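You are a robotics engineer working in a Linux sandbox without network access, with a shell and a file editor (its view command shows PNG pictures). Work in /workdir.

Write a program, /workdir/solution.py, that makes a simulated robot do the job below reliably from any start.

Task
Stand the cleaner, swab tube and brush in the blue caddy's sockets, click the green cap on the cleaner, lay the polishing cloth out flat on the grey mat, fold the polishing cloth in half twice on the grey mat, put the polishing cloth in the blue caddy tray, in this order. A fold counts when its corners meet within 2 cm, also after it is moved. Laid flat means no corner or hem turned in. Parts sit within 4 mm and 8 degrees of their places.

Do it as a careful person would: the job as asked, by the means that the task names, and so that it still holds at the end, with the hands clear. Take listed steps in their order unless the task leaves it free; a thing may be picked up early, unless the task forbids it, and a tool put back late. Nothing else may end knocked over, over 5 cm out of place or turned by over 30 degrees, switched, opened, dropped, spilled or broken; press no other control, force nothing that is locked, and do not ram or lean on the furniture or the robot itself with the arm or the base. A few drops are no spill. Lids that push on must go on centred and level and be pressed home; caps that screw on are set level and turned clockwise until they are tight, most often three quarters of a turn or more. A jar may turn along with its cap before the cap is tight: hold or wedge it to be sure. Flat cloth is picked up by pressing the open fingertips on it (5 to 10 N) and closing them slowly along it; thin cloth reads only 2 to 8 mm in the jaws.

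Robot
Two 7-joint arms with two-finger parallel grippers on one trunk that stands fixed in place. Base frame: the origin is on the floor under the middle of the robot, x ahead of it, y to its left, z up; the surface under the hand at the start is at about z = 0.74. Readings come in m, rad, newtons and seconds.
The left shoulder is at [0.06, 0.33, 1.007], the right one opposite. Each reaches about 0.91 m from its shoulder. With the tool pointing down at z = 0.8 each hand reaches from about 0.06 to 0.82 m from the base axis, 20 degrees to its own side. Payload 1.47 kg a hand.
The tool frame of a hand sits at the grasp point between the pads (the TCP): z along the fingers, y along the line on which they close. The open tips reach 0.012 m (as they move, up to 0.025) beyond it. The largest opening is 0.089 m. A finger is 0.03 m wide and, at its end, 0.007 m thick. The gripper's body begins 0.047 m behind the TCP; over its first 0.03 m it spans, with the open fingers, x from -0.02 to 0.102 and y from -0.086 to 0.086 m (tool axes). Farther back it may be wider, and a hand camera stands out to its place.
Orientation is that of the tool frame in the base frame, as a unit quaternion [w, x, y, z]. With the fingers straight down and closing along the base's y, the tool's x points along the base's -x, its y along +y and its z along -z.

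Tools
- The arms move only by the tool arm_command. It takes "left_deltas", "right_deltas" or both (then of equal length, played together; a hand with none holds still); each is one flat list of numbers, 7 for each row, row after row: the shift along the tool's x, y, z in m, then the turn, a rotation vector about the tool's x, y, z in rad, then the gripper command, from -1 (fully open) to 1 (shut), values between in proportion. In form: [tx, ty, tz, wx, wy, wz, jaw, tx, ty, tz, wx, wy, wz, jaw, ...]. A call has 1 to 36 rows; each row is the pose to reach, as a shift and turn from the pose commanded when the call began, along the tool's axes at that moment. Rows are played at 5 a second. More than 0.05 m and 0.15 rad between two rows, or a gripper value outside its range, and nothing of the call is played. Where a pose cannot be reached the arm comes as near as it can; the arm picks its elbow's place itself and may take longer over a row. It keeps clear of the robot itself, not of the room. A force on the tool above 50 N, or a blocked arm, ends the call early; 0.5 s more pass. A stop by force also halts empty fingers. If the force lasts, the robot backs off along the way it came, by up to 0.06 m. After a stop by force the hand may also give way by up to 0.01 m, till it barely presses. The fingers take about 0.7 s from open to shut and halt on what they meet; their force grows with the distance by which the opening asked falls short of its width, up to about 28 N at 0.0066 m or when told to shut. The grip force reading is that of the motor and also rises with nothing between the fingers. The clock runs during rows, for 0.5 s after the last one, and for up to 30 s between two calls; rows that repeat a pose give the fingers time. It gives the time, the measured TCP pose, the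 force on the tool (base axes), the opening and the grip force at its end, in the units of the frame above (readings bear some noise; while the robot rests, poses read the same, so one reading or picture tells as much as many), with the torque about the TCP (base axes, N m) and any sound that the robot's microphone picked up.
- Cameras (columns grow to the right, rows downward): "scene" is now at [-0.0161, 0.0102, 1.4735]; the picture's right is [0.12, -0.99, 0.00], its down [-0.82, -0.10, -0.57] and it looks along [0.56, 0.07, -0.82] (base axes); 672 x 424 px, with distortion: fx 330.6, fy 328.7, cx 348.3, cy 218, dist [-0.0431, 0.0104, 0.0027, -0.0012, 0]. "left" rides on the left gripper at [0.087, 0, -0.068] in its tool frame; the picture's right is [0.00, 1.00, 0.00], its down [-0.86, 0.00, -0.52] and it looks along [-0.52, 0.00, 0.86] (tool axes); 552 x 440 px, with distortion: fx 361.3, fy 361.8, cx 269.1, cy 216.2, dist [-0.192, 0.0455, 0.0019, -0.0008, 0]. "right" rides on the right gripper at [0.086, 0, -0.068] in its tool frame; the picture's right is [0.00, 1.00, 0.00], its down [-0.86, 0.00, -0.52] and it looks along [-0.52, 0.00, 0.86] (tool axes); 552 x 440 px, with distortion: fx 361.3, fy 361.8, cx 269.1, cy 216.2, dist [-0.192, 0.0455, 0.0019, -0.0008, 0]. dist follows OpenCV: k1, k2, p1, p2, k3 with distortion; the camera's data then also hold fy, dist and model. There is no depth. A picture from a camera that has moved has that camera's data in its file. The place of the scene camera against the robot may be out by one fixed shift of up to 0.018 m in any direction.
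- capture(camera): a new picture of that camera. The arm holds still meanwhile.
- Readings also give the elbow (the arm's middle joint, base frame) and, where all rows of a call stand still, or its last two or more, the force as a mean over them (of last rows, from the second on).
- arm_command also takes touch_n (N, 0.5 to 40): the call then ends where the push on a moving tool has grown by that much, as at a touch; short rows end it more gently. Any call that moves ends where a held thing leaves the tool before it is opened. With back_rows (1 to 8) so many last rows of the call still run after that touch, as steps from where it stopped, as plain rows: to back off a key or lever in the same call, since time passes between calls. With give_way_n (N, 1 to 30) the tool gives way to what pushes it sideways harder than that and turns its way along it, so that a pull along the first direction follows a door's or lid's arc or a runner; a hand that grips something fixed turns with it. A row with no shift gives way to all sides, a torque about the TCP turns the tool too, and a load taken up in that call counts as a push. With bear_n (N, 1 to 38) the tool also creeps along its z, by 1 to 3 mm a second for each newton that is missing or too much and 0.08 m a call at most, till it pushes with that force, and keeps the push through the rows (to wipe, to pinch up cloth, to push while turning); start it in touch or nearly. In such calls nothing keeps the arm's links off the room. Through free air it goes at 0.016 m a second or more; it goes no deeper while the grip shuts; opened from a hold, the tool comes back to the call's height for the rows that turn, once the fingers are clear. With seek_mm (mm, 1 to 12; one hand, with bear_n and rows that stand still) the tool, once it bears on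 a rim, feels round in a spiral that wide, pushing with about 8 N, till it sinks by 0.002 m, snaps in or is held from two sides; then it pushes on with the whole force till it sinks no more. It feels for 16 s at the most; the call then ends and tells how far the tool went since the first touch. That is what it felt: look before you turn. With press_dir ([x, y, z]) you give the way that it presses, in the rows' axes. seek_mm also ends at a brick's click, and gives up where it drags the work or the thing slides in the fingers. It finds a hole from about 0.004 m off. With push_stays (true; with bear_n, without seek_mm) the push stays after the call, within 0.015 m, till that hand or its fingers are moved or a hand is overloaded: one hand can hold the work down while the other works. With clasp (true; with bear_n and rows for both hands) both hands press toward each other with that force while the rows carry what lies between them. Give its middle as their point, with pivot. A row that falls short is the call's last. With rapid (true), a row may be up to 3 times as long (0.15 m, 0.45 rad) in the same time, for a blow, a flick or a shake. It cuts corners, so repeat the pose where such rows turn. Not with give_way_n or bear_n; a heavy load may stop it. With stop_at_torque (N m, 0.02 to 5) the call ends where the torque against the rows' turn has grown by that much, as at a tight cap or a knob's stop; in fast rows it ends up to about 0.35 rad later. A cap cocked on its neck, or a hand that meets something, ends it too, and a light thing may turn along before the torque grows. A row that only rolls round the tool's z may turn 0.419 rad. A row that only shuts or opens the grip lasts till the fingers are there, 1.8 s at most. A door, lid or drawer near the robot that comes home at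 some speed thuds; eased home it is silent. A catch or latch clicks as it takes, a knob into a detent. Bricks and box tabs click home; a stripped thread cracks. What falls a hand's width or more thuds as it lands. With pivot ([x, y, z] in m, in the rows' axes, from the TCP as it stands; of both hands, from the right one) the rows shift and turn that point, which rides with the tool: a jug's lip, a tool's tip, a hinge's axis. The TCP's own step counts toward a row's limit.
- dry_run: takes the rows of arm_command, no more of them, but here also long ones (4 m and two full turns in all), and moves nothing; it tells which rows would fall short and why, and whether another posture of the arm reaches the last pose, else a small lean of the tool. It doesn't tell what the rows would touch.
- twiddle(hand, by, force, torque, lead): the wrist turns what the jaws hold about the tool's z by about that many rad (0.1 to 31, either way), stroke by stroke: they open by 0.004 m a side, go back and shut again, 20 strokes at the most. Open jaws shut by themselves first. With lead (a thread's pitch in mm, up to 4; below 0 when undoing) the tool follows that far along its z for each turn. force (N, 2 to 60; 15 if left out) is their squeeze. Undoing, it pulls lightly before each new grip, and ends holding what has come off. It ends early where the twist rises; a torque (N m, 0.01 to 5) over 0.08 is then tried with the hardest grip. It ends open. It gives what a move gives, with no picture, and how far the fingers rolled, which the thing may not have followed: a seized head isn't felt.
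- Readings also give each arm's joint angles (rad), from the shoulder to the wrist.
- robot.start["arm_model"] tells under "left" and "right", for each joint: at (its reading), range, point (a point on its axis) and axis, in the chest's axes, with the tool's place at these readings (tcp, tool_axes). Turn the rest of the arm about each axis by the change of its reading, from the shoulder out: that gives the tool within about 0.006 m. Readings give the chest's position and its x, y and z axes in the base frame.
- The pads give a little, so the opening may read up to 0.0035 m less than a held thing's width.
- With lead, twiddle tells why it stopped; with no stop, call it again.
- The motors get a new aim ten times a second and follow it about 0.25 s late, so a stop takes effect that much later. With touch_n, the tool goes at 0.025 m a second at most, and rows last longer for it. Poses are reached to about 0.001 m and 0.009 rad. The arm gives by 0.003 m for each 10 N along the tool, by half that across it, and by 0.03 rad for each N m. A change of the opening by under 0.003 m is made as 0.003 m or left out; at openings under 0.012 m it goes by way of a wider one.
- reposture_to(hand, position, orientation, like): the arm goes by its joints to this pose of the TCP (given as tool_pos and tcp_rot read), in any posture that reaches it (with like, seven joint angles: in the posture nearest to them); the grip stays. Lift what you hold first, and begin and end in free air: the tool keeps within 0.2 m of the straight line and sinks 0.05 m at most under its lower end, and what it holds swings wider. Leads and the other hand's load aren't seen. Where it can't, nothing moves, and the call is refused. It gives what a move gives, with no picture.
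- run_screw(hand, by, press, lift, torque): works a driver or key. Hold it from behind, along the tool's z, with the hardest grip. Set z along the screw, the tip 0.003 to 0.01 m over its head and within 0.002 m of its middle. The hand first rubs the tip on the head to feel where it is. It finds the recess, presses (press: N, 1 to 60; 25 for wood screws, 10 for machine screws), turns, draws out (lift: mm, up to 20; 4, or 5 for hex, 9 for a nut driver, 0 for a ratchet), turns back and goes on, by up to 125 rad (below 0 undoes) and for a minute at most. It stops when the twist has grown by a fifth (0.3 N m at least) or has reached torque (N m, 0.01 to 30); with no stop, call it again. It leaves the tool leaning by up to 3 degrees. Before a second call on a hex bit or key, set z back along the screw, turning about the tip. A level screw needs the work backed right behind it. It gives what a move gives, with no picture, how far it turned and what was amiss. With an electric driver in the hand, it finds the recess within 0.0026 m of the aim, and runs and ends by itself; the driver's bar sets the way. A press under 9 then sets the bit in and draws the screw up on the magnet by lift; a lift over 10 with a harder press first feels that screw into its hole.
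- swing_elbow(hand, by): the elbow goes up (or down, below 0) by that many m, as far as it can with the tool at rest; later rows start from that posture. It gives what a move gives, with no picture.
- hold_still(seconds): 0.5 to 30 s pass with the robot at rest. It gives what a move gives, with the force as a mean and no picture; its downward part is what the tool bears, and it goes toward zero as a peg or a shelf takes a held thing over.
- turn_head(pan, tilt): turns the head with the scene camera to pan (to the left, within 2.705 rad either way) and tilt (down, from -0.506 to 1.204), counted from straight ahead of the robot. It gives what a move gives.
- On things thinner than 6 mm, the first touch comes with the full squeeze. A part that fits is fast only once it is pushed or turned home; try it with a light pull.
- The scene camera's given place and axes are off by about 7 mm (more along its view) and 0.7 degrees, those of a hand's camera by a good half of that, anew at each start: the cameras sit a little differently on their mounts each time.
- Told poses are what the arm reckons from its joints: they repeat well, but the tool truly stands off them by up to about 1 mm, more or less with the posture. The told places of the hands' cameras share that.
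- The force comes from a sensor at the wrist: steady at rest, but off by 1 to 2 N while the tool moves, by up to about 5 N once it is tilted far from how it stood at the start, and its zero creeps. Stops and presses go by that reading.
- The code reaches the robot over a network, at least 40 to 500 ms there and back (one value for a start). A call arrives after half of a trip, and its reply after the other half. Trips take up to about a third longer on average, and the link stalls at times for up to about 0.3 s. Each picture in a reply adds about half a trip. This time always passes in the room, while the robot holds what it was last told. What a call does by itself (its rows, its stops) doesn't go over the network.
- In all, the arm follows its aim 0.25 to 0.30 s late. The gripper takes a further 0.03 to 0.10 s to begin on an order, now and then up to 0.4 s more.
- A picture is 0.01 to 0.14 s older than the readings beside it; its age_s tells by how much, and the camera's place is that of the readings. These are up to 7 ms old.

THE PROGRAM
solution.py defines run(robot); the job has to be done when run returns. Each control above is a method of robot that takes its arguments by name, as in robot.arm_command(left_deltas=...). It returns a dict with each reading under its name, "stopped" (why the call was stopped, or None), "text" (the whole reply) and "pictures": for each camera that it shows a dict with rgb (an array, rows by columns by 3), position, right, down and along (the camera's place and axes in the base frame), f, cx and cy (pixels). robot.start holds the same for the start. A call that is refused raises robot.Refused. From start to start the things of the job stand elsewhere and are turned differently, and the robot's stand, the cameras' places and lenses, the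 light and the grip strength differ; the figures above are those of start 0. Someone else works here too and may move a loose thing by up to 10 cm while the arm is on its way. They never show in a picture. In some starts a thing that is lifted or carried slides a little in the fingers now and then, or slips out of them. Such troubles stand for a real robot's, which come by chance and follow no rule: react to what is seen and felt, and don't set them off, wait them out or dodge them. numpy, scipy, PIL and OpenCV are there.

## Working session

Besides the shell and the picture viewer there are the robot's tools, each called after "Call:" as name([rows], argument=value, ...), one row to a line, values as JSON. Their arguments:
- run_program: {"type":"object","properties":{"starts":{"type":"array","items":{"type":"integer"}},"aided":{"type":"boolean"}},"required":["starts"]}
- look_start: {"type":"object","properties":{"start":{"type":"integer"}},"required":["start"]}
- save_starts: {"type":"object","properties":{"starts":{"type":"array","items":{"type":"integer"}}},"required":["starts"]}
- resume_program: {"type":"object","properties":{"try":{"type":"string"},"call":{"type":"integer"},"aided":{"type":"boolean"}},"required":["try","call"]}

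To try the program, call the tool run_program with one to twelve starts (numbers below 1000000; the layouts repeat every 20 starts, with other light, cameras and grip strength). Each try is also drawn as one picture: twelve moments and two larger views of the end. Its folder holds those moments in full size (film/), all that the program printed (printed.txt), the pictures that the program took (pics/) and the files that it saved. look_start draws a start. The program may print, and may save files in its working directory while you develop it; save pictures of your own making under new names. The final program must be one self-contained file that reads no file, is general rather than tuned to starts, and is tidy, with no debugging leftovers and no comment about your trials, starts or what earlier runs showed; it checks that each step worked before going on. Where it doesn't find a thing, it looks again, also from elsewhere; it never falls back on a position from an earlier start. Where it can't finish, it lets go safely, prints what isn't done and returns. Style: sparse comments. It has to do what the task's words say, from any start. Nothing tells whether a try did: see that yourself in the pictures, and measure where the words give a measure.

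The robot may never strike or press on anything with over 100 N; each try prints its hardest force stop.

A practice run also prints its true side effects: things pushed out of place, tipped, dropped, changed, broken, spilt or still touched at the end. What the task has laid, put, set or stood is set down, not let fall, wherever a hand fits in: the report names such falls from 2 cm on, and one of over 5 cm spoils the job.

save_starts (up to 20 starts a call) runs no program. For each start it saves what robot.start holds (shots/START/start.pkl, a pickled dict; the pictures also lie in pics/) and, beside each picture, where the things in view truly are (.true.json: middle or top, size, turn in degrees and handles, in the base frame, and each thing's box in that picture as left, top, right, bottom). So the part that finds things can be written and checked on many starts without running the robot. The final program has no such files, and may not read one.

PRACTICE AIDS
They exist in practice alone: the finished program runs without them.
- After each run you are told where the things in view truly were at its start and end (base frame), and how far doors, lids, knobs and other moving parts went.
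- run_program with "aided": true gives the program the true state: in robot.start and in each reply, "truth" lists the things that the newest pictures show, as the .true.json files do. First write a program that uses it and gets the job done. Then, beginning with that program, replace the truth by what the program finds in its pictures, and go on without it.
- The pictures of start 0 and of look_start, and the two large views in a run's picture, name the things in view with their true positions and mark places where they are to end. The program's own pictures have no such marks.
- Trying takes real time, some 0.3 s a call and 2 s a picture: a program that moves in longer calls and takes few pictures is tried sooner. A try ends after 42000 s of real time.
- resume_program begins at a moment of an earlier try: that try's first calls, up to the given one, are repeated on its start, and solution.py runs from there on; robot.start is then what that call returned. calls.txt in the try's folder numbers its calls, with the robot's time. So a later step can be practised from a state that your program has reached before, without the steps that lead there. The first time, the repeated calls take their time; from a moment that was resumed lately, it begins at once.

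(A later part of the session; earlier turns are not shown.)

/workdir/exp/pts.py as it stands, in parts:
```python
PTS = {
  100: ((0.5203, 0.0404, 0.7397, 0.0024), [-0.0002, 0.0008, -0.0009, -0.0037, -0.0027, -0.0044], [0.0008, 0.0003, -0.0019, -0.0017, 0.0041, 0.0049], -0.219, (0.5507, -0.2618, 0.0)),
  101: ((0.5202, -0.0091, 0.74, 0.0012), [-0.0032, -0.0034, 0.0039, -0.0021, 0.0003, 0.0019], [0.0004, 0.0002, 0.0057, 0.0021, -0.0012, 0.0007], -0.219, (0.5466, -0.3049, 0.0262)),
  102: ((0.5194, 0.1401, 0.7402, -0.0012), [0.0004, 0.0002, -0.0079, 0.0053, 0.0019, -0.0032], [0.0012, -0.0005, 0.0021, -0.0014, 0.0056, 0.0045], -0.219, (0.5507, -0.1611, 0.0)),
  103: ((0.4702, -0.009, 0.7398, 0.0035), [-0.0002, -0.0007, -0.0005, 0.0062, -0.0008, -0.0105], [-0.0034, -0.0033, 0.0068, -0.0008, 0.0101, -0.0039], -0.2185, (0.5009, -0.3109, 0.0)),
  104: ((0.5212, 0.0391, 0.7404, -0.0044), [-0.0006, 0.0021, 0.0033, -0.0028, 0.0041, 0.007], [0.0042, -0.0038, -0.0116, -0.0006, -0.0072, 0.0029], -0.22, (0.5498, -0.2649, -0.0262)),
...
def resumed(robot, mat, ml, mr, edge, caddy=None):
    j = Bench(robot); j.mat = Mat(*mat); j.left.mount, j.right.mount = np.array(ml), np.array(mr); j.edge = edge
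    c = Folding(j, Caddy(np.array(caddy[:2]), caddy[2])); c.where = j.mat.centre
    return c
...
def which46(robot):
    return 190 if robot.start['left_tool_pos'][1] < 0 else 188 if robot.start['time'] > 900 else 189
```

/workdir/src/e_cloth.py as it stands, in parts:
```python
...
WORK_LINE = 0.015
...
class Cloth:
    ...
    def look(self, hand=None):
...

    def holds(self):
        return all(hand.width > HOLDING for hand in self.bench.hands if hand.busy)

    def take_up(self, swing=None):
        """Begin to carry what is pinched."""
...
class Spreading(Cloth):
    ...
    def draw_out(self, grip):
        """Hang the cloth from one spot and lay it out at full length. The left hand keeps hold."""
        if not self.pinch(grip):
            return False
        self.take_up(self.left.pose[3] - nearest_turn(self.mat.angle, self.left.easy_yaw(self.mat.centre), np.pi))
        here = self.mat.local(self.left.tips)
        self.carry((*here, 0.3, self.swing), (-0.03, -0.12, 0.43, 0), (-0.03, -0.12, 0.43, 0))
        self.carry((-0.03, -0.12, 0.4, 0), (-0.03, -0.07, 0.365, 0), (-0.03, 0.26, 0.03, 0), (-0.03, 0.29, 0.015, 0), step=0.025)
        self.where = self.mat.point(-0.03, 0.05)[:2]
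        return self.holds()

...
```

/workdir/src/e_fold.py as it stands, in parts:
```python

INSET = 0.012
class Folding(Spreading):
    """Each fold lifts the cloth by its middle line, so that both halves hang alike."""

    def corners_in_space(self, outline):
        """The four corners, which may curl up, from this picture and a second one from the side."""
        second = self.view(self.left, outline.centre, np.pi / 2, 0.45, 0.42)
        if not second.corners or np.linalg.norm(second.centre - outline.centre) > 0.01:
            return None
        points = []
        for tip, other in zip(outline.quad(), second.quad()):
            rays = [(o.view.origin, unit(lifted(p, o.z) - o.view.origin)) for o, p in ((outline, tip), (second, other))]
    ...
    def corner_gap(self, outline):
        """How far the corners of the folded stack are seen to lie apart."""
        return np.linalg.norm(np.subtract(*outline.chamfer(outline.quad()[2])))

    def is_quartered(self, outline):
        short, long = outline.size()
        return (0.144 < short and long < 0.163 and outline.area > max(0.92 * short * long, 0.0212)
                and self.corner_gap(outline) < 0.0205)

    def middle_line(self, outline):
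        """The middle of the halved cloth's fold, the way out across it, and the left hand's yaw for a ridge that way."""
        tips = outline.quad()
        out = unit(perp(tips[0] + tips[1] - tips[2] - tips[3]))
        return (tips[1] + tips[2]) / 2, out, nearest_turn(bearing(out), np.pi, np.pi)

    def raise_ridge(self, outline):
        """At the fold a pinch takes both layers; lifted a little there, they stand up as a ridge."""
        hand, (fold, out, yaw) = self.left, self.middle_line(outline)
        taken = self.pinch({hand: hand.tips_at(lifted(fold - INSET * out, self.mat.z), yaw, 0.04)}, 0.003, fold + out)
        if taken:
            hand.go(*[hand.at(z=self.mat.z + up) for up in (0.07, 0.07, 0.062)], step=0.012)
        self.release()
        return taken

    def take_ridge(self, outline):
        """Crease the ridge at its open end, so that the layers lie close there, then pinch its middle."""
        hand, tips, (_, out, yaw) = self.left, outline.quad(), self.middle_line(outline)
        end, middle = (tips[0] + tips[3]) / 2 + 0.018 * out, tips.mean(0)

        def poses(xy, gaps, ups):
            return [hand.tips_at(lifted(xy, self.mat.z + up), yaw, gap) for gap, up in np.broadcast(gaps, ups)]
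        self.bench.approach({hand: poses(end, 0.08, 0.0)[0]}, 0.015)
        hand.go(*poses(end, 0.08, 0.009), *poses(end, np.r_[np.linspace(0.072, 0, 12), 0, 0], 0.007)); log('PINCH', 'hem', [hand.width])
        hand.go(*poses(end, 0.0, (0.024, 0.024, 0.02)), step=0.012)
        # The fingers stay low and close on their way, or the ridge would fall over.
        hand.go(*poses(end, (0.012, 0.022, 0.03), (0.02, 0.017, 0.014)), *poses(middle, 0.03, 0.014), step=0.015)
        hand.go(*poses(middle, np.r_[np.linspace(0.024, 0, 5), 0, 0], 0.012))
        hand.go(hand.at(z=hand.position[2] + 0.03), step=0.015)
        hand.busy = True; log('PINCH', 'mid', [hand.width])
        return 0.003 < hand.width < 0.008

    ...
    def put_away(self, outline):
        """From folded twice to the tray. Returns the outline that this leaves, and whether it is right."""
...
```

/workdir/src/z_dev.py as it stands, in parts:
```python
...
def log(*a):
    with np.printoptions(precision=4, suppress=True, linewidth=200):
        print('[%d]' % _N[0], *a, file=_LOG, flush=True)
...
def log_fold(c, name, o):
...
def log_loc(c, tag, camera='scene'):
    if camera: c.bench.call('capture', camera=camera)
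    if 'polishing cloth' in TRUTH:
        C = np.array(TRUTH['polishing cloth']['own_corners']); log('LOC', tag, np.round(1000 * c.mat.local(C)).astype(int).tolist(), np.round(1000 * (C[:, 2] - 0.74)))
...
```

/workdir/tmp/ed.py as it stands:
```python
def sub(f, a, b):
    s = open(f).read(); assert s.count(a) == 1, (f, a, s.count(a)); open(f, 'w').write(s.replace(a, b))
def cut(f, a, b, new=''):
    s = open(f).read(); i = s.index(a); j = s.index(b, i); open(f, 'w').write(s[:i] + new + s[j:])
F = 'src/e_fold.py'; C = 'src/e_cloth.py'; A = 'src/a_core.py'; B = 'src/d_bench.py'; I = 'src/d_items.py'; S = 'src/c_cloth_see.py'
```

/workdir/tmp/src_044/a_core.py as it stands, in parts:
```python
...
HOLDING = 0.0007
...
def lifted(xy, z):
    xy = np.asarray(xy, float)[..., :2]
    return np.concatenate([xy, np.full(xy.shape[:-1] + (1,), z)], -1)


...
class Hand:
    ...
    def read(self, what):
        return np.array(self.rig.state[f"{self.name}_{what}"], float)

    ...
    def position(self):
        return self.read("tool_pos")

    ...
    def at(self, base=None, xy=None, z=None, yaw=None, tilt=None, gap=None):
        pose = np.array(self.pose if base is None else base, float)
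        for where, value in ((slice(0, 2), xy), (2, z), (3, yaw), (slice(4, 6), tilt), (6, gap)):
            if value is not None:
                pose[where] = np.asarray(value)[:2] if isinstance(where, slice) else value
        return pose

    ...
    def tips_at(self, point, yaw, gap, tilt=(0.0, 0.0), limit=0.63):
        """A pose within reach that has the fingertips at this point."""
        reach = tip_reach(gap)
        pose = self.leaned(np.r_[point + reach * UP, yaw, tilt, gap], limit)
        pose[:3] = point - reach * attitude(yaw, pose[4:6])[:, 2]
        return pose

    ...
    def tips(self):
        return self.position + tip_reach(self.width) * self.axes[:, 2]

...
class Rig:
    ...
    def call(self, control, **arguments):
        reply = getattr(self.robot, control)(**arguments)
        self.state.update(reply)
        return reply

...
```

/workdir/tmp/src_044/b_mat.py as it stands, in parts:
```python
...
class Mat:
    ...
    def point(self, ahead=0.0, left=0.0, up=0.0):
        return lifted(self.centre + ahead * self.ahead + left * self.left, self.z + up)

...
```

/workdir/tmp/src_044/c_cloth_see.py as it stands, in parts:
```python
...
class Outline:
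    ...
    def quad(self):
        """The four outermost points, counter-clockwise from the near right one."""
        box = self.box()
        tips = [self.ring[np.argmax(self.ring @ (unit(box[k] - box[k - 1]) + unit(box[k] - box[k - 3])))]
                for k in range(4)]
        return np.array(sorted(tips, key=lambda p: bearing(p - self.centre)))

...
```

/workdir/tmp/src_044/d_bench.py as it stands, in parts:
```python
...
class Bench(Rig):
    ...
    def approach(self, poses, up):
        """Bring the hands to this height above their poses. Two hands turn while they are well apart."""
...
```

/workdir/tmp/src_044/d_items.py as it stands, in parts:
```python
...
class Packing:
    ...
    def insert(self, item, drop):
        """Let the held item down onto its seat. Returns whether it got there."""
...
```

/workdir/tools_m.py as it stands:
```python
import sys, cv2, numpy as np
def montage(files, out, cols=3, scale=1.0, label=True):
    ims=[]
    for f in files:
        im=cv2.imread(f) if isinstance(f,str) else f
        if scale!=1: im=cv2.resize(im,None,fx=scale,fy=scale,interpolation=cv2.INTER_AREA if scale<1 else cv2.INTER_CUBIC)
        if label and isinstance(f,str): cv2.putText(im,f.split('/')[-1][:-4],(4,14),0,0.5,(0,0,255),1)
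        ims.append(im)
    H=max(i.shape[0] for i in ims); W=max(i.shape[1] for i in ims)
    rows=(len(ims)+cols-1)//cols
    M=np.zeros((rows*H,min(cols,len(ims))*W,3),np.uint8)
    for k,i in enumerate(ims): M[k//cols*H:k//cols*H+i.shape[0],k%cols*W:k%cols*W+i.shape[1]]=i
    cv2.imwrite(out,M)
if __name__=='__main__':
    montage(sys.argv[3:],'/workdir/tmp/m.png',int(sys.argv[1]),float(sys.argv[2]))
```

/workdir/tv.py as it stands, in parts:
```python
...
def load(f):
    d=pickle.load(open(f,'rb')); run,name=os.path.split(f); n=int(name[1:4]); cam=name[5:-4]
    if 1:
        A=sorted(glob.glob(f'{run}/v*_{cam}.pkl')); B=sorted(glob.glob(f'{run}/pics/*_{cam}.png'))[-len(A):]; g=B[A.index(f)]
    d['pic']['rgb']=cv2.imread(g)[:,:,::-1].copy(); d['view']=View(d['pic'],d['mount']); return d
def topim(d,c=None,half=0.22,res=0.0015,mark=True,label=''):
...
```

```bash
cd /workdir; python - <<'P'
import sys; sys.path.insert(0,'/workdir')
from tv import *
ims=[]
for r,(a,b,c,d) in (('047_start189',(9,12,18,27)),('048_start190',(9,12,17,26))):
    ims.append(topim(load(f'runs/{r}/v{a:03d}_left.pkl'),None,0.16,0.001,label=r))
    for k in (b,c):
        im=load(f'runs/{r}/v{k:03d}_left.pkl')['pic']['rgb'][:,56:496,::-1]; ims.append(cv2.resize(im,(320,320),interpolation=cv2.INTER_AREA))
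    ims.append(topim(load(f'runs/{r}/v{d:03d}_left.pkl'),None,0.16,0.001,label=r))
montage(ims,'tmp/m.png',4)
P
sed -n 1,22p runs/048_start190/log.txt | grep "\. l" | cut -c1-130
```

```text
[1]   . l t648 r4070 [ 0.485 -0.046  1.108  3.142  0.309  0.     0.089] w 0.0888 F [-0.6  0.9  0.3]   
[3]   . l t651 r4079 [ 0.557 -0.048  0.772  3.152  0.004  0.004  0.04 ] w 0.0403 F [-0.4  0.  -0.2]   
[4]   . l t656 r4136 [ 0.559 -0.05   0.767  3.152  0.006 -0.002  0.   ] w 0.0036 F [-0.4  0.3  7.5] {'bear_n': 8}  
[5]   . l t658 r4152 [ 0.557 -0.048  0.79   3.152  0.002  0.002  0.   ] w 0.0036 F [-0.2  0.1 -0.1]   
[6]   . l t660 r4172 [ 0.557 -0.048  0.802  3.152  0.002  0.002  0.   ] w 0.0036 F [-0.2 -0.1  0. ]   
[7]   . l t662 r4184 [ 0.556 -0.048  0.822  3.152  0.002  0.002  0.04 ] w 0.0403 F [ 0.   0.2 -0.1]   
[8]   . l t665 r4188 [ 0.488 -0.049  1.108  3.144  0.315 -0.002  0.089] w 0.0888 F [-0.6  1.1  0.6]   
[10]   . l t669 r4200 [ 0.472 -0.05   0.77   3.136 -0.002  0.     0.08 ] w 0.0799 F [-0.1 -0.4  0.7]   
[11]   . l t692 r4410 [ 0.472 -0.048  0.771  3.142 -0.002 -0.     0.   ] w 0.0108 F [0.2 0.  0. ]   
[13]   . l t694 r4435 [ 0.472 -0.05   0.783  3.142 -0.002 -0.     0.   ] w 0.0108 F [0.  0.  0.1]   
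[14]   . l t697 r4455 [ 0.526 -0.05   0.778  3.142 -0.002 -0.     0.03 ] w 0.0295 F [0.1 0.1 0.1]   
[15]   . l t709 r4605 [ 0.526 -0.052  0.776  3.134  0.    -0.     0.   ] w 0.0043 F [-0.3 -0.1  1. ]   
```

View /workdir/tmp/m.png

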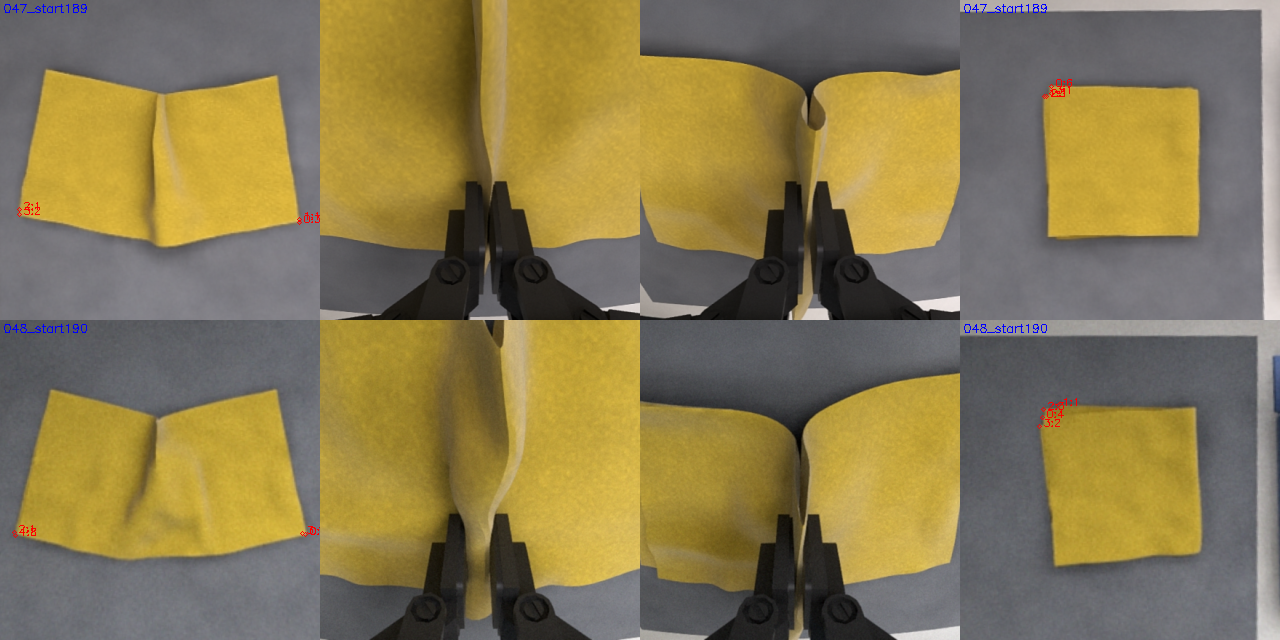

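```bash
cd /workdir
cat > exp/r1.py <<'P'
OPT = dict(stops=(0.05, 0.09), wait=30, up=0.007, lift=0.024)
def take_ridge(self, outline):
    hand, tips, (fold, out, yaw) = self.left, outline.quad(), self.middle_line(outline)
    end, middle = (tips[0] + tips[3]) / 2 + 0.018 * out, tips.mean(0)
    def poses(xy, gaps, ups):
        return [hand.tips_at(lifted(xy, self.mat.z + up), yaw, gap) for gap, up in np.broadcast(gaps, ups)]
    stops = [end + (0.132 - d) * out for d in OPT['stops']]
    self.bench.approach({hand: poses(stops[0] if stops else end, 0.08, 0.0)[0]}, 0.015)
    for xy in stops:
        hand.go(*poses(xy, 0.06, 0.009), *poses(xy, np.r_[np.linspace(0.05, 0, 6), 0], OPT['up']), step=0.015); log('PINCH', 'zip', [hand.width])
        hand.go(*poses(xy, 0.0, (OPT['lift'], OPT['lift'], 0.02)), *poses(xy, (0.012, 0.03, 0.06), (0.02, 0.014, 0.009)), step=0.012); log_loc(self, 'hem', 'left')
    hand.go(*poses(end, 0.08, 0.009), *poses(end, np.r_[np.linspace(0.07, 0, 8), 0], OPT['up']), step=0.015); log('PINCH', 'hem', [hand.width]); log_loc(self, 'hem', 'left')
    hand.go(*poses(end, 0.0, (OPT['lift'], OPT['lift'], 0.02)), step=0.012)
    if OPT['wait']: self.bench.call('hold_still', seconds=OPT['wait'])
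    hand.go(*poses(end, (0.012, 0.022, 0.03), (0.02, 0.017, 0.014)), *poses(middle, 0.03, 0.014), step=0.015)
    hand.go(*poses(middle, np.r_[np.linspace(0.024, 0, 5), 0, 0], 0.012))
    hand.go(hand.at(z=hand.position[2] + 0.03), step=0.015)
    hand.busy = True; log('PINCH', 'mid', [hand.width]); log_loc(self, 'mid', 'left')
    return 0.003 < hand.width < 0.008
Folding.take_ridge = take_ridge
def go(robot, stow=False):
    c = resumed(robot, *PTS[which46(robot)]); c.where = c.mat.point(-0.03, WORK_LINE)[:2]
    o = c.look(); log_fold(c, 'fold_once', o)
    for action in (c.raise_ridge, c.fold_again):
        done = action(o); o = c.look(); log_fold(c, action.__name__, o)
    if stow: c.put_away(o)
P
cat > exp/r1a.py <<'P'
@guarded
def run(robot):
    go(robot)
P
cat > tmp/rv.py <<'P'
import sys; sys.path.insert(0,'/workdir')
from tv import *
import re
r=sorted(glob.glob('/workdir/runs/*'),key=os.path.getmtime)[-1]; ims=[]
os.system(f'cd /workdir; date; python tl.py {r}; python tmp/off.py {r}')
for l in open(r+'/log.txt'):
    m=re.match(r'\[(\d+)\] LOC (\S+)',l)
    if not m or m.group(2) in('fold1','straight','pivot'): continue
    f=glob.glob(f'{r}/v{int(m.group(1)):03d}_*.pkl')[0]
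    if m.group(2) in('hem','mid','scoop','in'): ims.append(cv2.resize(load(f)['pic']['rgb'][:,56:496,::-1],(260,260),interpolation=cv2.INTER_AREA))
    else: ims.append(topim(load(f),None,0.156,0.0012))
montage(ims,'/workdir/tmp/m.png',6)
P
./build.sh src/z_dev.py exp/pts.py exp/r1.py exp/r1a.py
```

```text
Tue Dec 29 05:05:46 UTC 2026
```

Call:
resume_program(try="046_start190", call=191, aided=true)

```text
start 190: the program ran to its end; ended at 784 s after 35 calls; force stops 0; side effects: none; picture: runs/049_start190/film.png
truly, at the start (base frame, m): screen cleaner middle [0.313, -0.189, 0.791], turned -40.0 degrees; swab tube middle [0.374, -0.369, 0.779], turned -124.0 degrees; dust brush middle [0.374, -0.463, 0.79], turned -110.0 degrees; cleaner cap middle [0.351, -0.26, 0.754], turned -159.0 degrees; polishing cloth middle [0.486, 0.166, 0.757], its own corners [[0.439, 0.134, 0.741], [0.491, 0.079, 0.754], [0.604, 0.237, 0.741], [0.433, 0.212, 0.741]], 28% lying open; grey mat top [0.52, -0.06, 0.74], turned -90.0 degrees; blue caddy tray top [0.525, -0.365, 0.744], turned -90.0 degrees; bench supply middle [0.546, -0.63, 0.81], turned -90.0 degrees; cleaning caddy middle [0.553, -0.365, 0.756], turned -90.0 degrees; red test lead middle [0.38, -0.666, 0.743]; dead battery middle [0.416, 0.338, 0.742], turned -90.0 degrees; bench meter middle [0.55, -0.8, 0.79], turned -90.0 degrees; smartphone cover middle [0.435, 0.42, 0.744], turned -90.0 degrees; coil plate middle [0.555, 0.42, 0.743], turned -90.0 degrees
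truly, at the end (base frame, m): screen cleaner middle [0.652, -0.289, 0.795], turned -11.0 degrees; swab tube middle [0.654, -0.359, 0.783], turned -150.0 degrees; dust brush middle [0.655, -0.421, 0.794], turned -105.0 degrees; cleaner cap middle [0.652, -0.289, 0.837], turned 180.0 degrees; polishing cloth middle [0.553, -0.124, 0.744], its own corners [[0.621, -0.052, 0.749], [0.621, -0.056, 0.741], [0.618, -0.045, 0.743], [0.617, -0.045, 0.746]], 27% lying open; grey mat top [0.52, -0.06, 0.74], turned -90.0 degrees; blue caddy tray top [0.526, -0.358, 0.744], turned -89.0 degrees; bench supply middle [0.546, -0.63, 0.81], turned -90.0 degrees; cleaning caddy middle [0.554, -0.358, 0.756], turned -89.0 degrees; red test lead middle [0.38, -0.666, 0.743]; black test lead middle [0.275, -0.666, 0.743]
```

```bash
cd /workdir; python tmp/rv.py
```

```text
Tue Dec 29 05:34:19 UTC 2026
049_start190 #2 fold1 G9 151x300 a446 c3 p1:36 #11 fold-tent G8 178x283 a381 c142 pzip:36 pzip:41 phem:41 pmid:53 pend:48 #35 fold2 G13 150x157 a229 c11

190 old1 4,-3 | tent 4,0 | hem 4,0 | hem 4,0 | hem 4,1 | mid 4,0 | strai 10,1 b0 g10/12 | pivot 10,2 b-1 g11/13 | fold2 10,6 b0 g10/11 | 
```

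View /workdir/tmp/m.png

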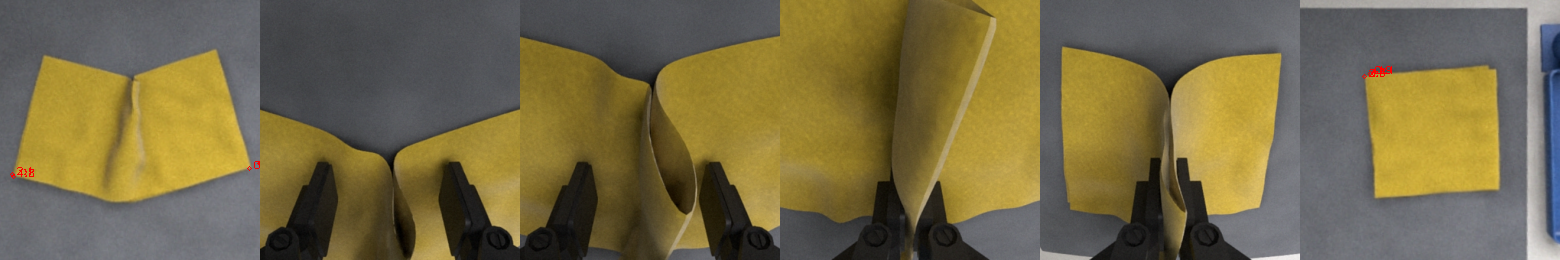

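```bash
cd /workdir
python - <<'P'
exec(open('tmp/ed.py').read())
sub(F, "\n\nINSET = 0.012\nclass Folding", "\n\nclass Folding")
sub(F, "fold - INSET * out", "fold - 0.015 * out")
sub(F, "for up in (0.07, 0.07, 0.062)]", "for up in (0.063, 0.063, 0.056)]")
cut(F, '        """Crease the ridge at its open end', '        hand.go(*poses(middle, np.r_[np.linspace(0.024', '''        """Crease the ridge bit by bit towards its open end, where it tends to fan out, then pinch its middle."""
        hand, tips, (_, out, yaw) = self.left, outline.quad(), self.middle_line(outline)
        end, middle = (tips[0] + tips[3]) / 2 + 0.018 * out, tips.mean(0)

        def poses(xy, gaps, ups):
            return [hand.tips_at(lifted(xy, self.mat.z + up), yaw, gap) for gap, up in np.broadcast(gaps, ups)]
        self.bench.approach({hand: poses(end + 0.078 * out, 0.07, 0.0)[0]}, 0.015)
        for short, gap, up in ((0.078, 0.06, 0.012), (0.04, 0.06, 0.017), (0, 0.075, 0.022)):
            xy = end + short * out
            hand.go(*poses(xy, gap, 0.009), *poses(xy, np.r_[np.linspace(gap - 0.01, 0, 6), 0], 0.007), step=0.015); log('PINCH', 'zip', [hand.width])
            hand.go(*poses(xy, 0.0, (up, up, up - 0.003)), step=0.012); log_loc(self, 'hem', 'left')
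            if short:
                hand.go(*poses(xy, (0.012, 0.03, gap), (up - 0.003, 0.009, 0.009)))
        self.bench.call("hold_still", seconds=30)
        # The fingers stay low and close on their way, or the ridge would fall over.
        hand.go(*poses(end, (0.012, 0.022, 0.03), (0.019, 0.017, 0.014)), *poses(middle, 0.03, 0.014), step=0.015)
''')
P
cat > exp/r2.py <<'P'
@guarded
def run(robot):
    c = resumed(robot, *PTS[which46(robot)]); c.where = c.mat.point(-0.03, WORK_LINE)[:2]
    o = c.look(); log_fold(c, 'fold_once', o)
    for action in (c.raise_ridge, c.fold_again):
        done = action(o); o = c.look(); log_fold(c, action.__name__, o)
P
./build.sh src/z_dev.py exp/pts.py exp/r2.py
```

```text
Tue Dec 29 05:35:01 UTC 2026
```

Call:
resume_program(try="046_start190", call=191, aided=true)

```text
start 190: the program ran to its end; ended at 781 s after 36 calls; force stops 0; side effects: none; picture: runs/050_start190/film.png
truly, at the start (base frame, m): screen cleaner middle [0.313, -0.189, 0.791], turned -40.0 degrees; swab tube middle [0.374, -0.369, 0.779], turned -124.0 degrees; dust brush middle [0.374, -0.463, 0.79], turned -110.0 degrees; cleaner cap middle [0.351, -0.26, 0.754], turned -159.0 degrees; polishing cloth middle [0.486, 0.166, 0.757], its own corners [[0.439, 0.134, 0.741], [0.491, 0.079, 0.754], [0.604, 0.237, 0.741], [0.433, 0.212, 0.741]], 28% lying open; grey mat top [0.52, -0.06, 0.74], turned -90.0 degrees; blue caddy tray top [0.525, -0.365, 0.744], turned -90.0 degrees; bench supply middle [0.546, -0.63, 0.81], turned -90.0 degrees; cleaning caddy middle [0.553, -0.365, 0.756], turned -90.0 degrees; red test lead middle [0.38, -0.666, 0.743]; dead battery middle [0.416, 0.338, 0.742], turned -90.0 degrees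; bench meter middle [0.55, -0.8, 0.79], turned -90.0 degrees; smartphone cover middle [0.435, 0.42, 0.744], turned -90.0 degrees; coil plate middle [0.555, 0.42, 0.743], turned -90.0 degrees
truly, at the end (base frame, m): screen cleaner middle [0.652, -0.289, 0.795], turned -11.0 degrees; swab tube middle [0.654, -0.359, 0.783], turned -150.0 degrees; dust brush middle [0.655, -0.421, 0.794], turned -105.0 degrees; cleaner cap middle [0.652, -0.289, 0.837], turned 180.0 degrees; polishing cloth middle [0.553, -0.113, 0.744], its own corners [[0.629, -0.047, 0.748], [0.624, -0.047, 0.741], [0.623, -0.04, 0.742], [0.622, -0.039, 0.745]], 27% lying open; grey mat top [0.52, -0.06, 0.74], turned -90.0 degrees; blue caddy tray top [0.526, -0.358, 0.744], turned -89.0 degrees; bench supply middle [0.546, -0.63, 0.81], turned -90.0 degrees; cleaning caddy middle [0.554, -0.358, 0.756], turned -89.0 degrees; red test lead middle [0.38, -0.666, 0.743]; black test lead middle [0.275, -0.666, 0.743]
```

```bash
cd /workdir; python tmp/rv.py
```

```text
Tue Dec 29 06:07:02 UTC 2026
050_start190 #2 fold1 G9 151x300 a446 c3 p1:72 #11 fold-tent G8 167x294 a408 c5 pzip:43 pzip:41 pzip:41 pmid:43 pend:36 #36 fold2 G11 152x156 a227 c14

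190 old1 4,-3 | tent 4,-2 | hem 4,-1 | hem 4,1 | hem 3,4 | strai 7,4 b-2 g9/10 | pivot 7,4 b-2 g9/10 | fold2 7,8 b-1 g10/11 | 
```

View /workdir/tmp/m.png

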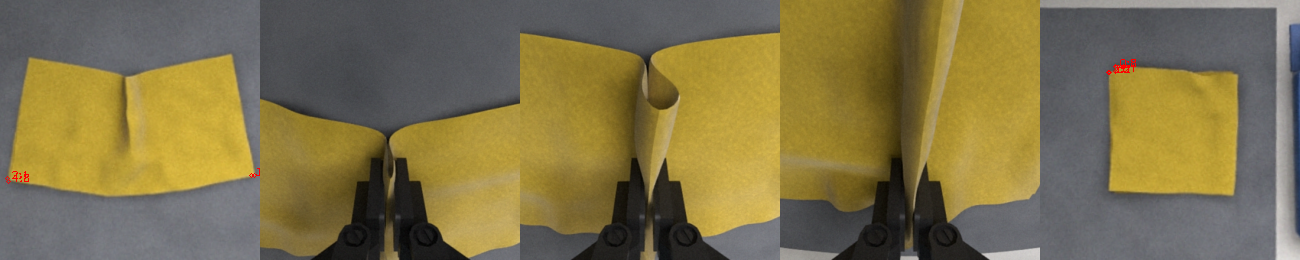

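```bash
cd /workdir; cat tmp/ch2.py; for r in runs/04[1-9]_* runs/050_*; do grep -h "SEE \(fold2\|tray\)" $r/log.txt | sed "s#^#${r#runs/} #"; done | awk '{print $5,$4,$6,$7,$8,$1,$2}' | sed 's/^G//' | sort -n | awk '$1>=14 && $1<40' | column -c 200
```

```text
import sys,glob,re,os
sys.path.insert(0,'/workdir'); os.chdir('/workdir/tmp')
import solution as S, tv, numpy as np
rows=[]
for r in sorted(sum([glob.glob('/workdir/runs/%s_*'%k) for k in sys.argv[1:]],[])):
    L=open(r+'/log.txt').read(); z0=float(re.search(r'MAT \[.*?\] (\S+)',L).group(1))
    for n,tag in re.findall(r'\[(\d+)\] SEE (fold2|tray) G',L):
        f=glob.glob(r+'/v%03d_*.pkl'%int(n))[0]; d=tv.load(f); C=np.array(d['truth']['polishing cloth']['own_corners'])
        g=1000*np.linalg.norm(C[:,None,:2]-C[:,:2],axis=-1).max()
        if g>60: continue
        o=S.Outline(S.View(d['pic'],d['mount']),C.mean(0)[:2],z0+0.001); box=o.box(); k=np.argmin(np.linalg.norm(box-C.mean(0)[:2],axis=1))
        u,v=S.unit(box[k]-box[k-1]),S.unit(box[k]-box[k-3])
        cs=[1000*np.linalg.norm(o.ring[np.argmax(o.ring@(s*u+v))]-o.ring[np.argmax(o.ring@(u+s*v))]) for s in (3,4,5,6)]
        rows.append((g,'%s%s g%d c%s %dx%d'%(r[-3:],tag[0],round(g),'/'.join('%d'%round(c) for c in cs),*np.round(1000*o.size()))))
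print('; '.join(t for g,t in sorted(rows)))bash: column: command not found
```

```bash
cd /workdir; for r in runs/04[1-9]_* runs/050_*; do grep -h "SEE \(fold2\|tray\)" $r/log.txt | sed "s#^#${r#runs/} #"; done | awk '{print $5,substr($4,1,1),$6,$7,$8,$1 $2}' | sed 's/^G//;s/_start/:/' | sort -n | awk '$1>=15 && $1<40' | paste - - -
```

```text
15 f 151x156 a227 c16 046:198[423]	15 f 151x157 a229 c9 042:164[233]	15 f 152x155 a229 c12 041:140[228]
15 f 152x155 a229 c17 045:118[8]	15 t 154x156 a231 c16 042:161[246]	16 f 149x156 a226 c8 041:124[206]
16 f 150x156 a225 c12 046:193[240]	16 f 151x156 a227 c15 041:128[446]	16 t 151x152 a224 c12 042:179[271]
16 t 152x152 a227 c5 041:140[238]	17 f 155x156 a231 c19 042:161[231]	18 f 155x158 a233 c15 046:198[290]
19 f 150x158 a227 c17 041:133[198]	19 f 151x156 a225 c20 041:129[238]	19 f 152x156 a228 c13 041:130[176]
19 f 153x156 a225 c22 046:190[294]	21 t 151x154 a224 c6 041:132[218]	21 t 151x163 a229 c20 048:190[36]
21 t 158x158 a236 c19 046:198[300]	22 f 151x158 a226 c13 042:174[207]	22 f 152x165 a234 c26 046:189[220]
23 f 152x161 a229 c20 041:123[179]	23 t 153x166 a235 c24 041:123[188]	23 t 154x156 a224 c18 041:122[207]
23 t 158x159 a237 c20 046:198[316]	23 t 158x159 a238 c20 046:198[308]	23 t 158x160 a238 c19 046:198[324]
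24 f 157x157 a229 c21 041:122[197]	25 f 149x152 a220 c13 041:147[223]	26 f 152x155 a227 c8 041:132[208]
26 f 158x158 a230 c29 046:189[326]	27 f 155x165 a236 c28 044:118[36]	27 f 158x159 a234 c31 046:188[370]
28 f 156x159 a232 c20 048:190[26]	29 f 149x163 a231 c21 041:128[297]	29 t 150x165 a233 c24 041:128[306]
30 t 157x159 a233 c32 042:172[213]	32 t 158x159 a233 c33 041:128[456]	37 t 153x162 a229 c39 043:118[24]
```

```bash
cd /workdir; for r in runs/04[1-9]_* runs/050_*; do grep -h "SEE \(fold2\|tray\)" $r/log.txt | sed "s#^#${r#runs/} #"; done | awk '{print $5,substr($4,1,1),$6,$7,$8}' | sed 's/^G//;s/_start/:/' | sort -n | awk '$1<15' | paste - - - - -
```

```text
6 t 150x152 a223 c6	7 t 151x152 a224 c5	7 t 152x153 a228 c8	7 t 152x154 a228 c11	8 t 149x155 a224 c9
8 t 150x153 a227 c7	8 t 151x153 a224 c8	9 f 153x155 a228 c6	9 t 150x150 a221 c4	9 t 150x151 a223 c5
9 t 151x153 a226 c11	9 t 152x152 a225 c7	9 t 153x157 a230 c8	10 t 150x152 a222 c5	10 t 150x152 a225 c7
10 t 151x154 a226 c6	11 f 150x153 a225 c7	11 f 152x156 a227 c14	11 t 151x155 a229 c8	12 f 151x156 a226 c9
12 f 152x155 a230 c13	12 f 154x156 a230 c12	12 t 148x153 a223 c3	12 t 150x155 a224 c9	12 t 150x158 a228 c12
12 t 151x154 a225 c4	12 t 151x155 a227 c4	13 f 149x155 a224 c12	13 f 150x157 a229 c11	13 f 151x155 a226 c8
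13 f 151x155 a228 c10	13 f 153x155 a229 c12	13 f 153x155 a229 c16	13 f 155x156 a230 c15	13 f 157x159 a237 c14
13 t 151x158 a230 c13	13 t 152x156 a226 c6	14 f 150x155 a224 c12	14 f 150x157 a227 c16	14 f 151x155 a227 c12
14 f 151x156 a229 c10	14 f 152x154 a226 c12	14 f 152x155 a226 c13	14 f 152x155 a227 c13	14 f 152x155 a229 c17
14 t 150x154 a224 c11	14 t 150x155 a225 c4	14 t 150x158 a230 c4	14 t 151x154 a223 c12	14 t 153x155 a222 c16
```

```bash
cd /workdir; python - <<'P'
exec(open('tmp/ed.py').read())
sub(F, '''        return (0.144 < short and long < 0.163 and outline.area > max(0.92 * short * long, 0.0212)
                and self.corner_gap(outline) < 0.0205)''', '''        return (0.144 < short and long < min(0.159, 0.313 - short) and outline.area > max(0.92 * short * long, 0.0212)
                and self.corner_gap(outline) < 0.0195)''')
sub(C, "    def holds(self):\n        return all(hand.width > HOLDING for hand in self.bench.hands if hand.busy)\n\n", "")
sub(C, "        return self.holds()", "        return self.left.width > HOLDING")
P
cp -r src tmp/src_051; ./build.sh src/z_dev.py; cd tmp; timeout 500 python m2.py 2>&1 | tail -5; cd ..; sed -n '/def raise_ridge/,/def fold_again/p' src/e_fold.py
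```

```text
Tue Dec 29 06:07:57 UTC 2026
True True True 1 0.33732984270952027 179
True False False
0.18599544747372365 348
False
    def raise_ridge(self, outline):
        """At the fold a pinch takes both layers; lifted a little there, they stand up as a ridge."""
        hand, (fold, out, yaw) = self.left, self.middle_line(outline)
        taken = self.pinch({hand: hand.tips_at(lifted(fold - 0.015 * out, self.mat.z), yaw, 0.04)}, 0.003, fold + out)
        if taken:
            hand.go(*[hand.at(z=self.mat.z + up) for up in (0.063, 0.063, 0.056)], step=0.012)
        self.release()
        return taken

    def take_ridge(self, outline):
        """Crease the ridge bit by bit towards its open end, where it tends to fan out, then pinch its middle."""
        hand, tips, (_, out, yaw) = self.left, outline.quad(), self.middle_line(outline)
        end, middle = (tips[0] + tips[3]) / 2 + 0.018 * out, tips.mean(0)

        def poses(xy, gaps, ups):
            return [hand.tips_at(lifted(xy, self.mat.z + up), yaw, gap) for gap, up in np.broadcast(gaps, ups)]
        self.bench.approach({hand: poses(end + 0.078 * out, 0.07, 0.0)[0]}, 0.015)
        for short, gap, up in ((0.078, 0.06, 0.012), (0.04, 0.06, 0.017), (0, 0.075, 0.022)):
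            xy = end + short * out
            hand.go(*poses(xy, gap, 0.009), *poses(xy, np.r_[np.linspace(gap - 0.01, 0, 6), 0], 0.007), step=0.015); log('PINCH', 'zip', [hand.width])
            hand.go(*poses(xy, 0.0, (up, up, up - 0.003)), step=0.012); log_loc(self, 'hem', 'left')
            if short:
                hand.go(*poses(xy, (0.012, 0.03, gap), (up - 0.003, 0.009, 0.009)))
        self.bench.call("hold_still", seconds=30)
        # The fingers stay low and close on their way, or the ridge would fall over.
        hand.go(*poses(end, (0.012, 0.022, 0.03), (0.019, 0.017, 0.014)), *poses(middle, 0.03, 0.014), step=0.015)
        hand.go(*poses(middle, np.r_[np.linspace(0.024, 0, 5), 0, 0], 0.012))
        hand.go(hand.at(z=hand.position[2] + 0.03), step=0.015)
        hand.busy = True; log('PINCH', 'mid', [hand.width])
        return 0.003 < hand.width < 0.008

    def fold_again(self, outline):
```

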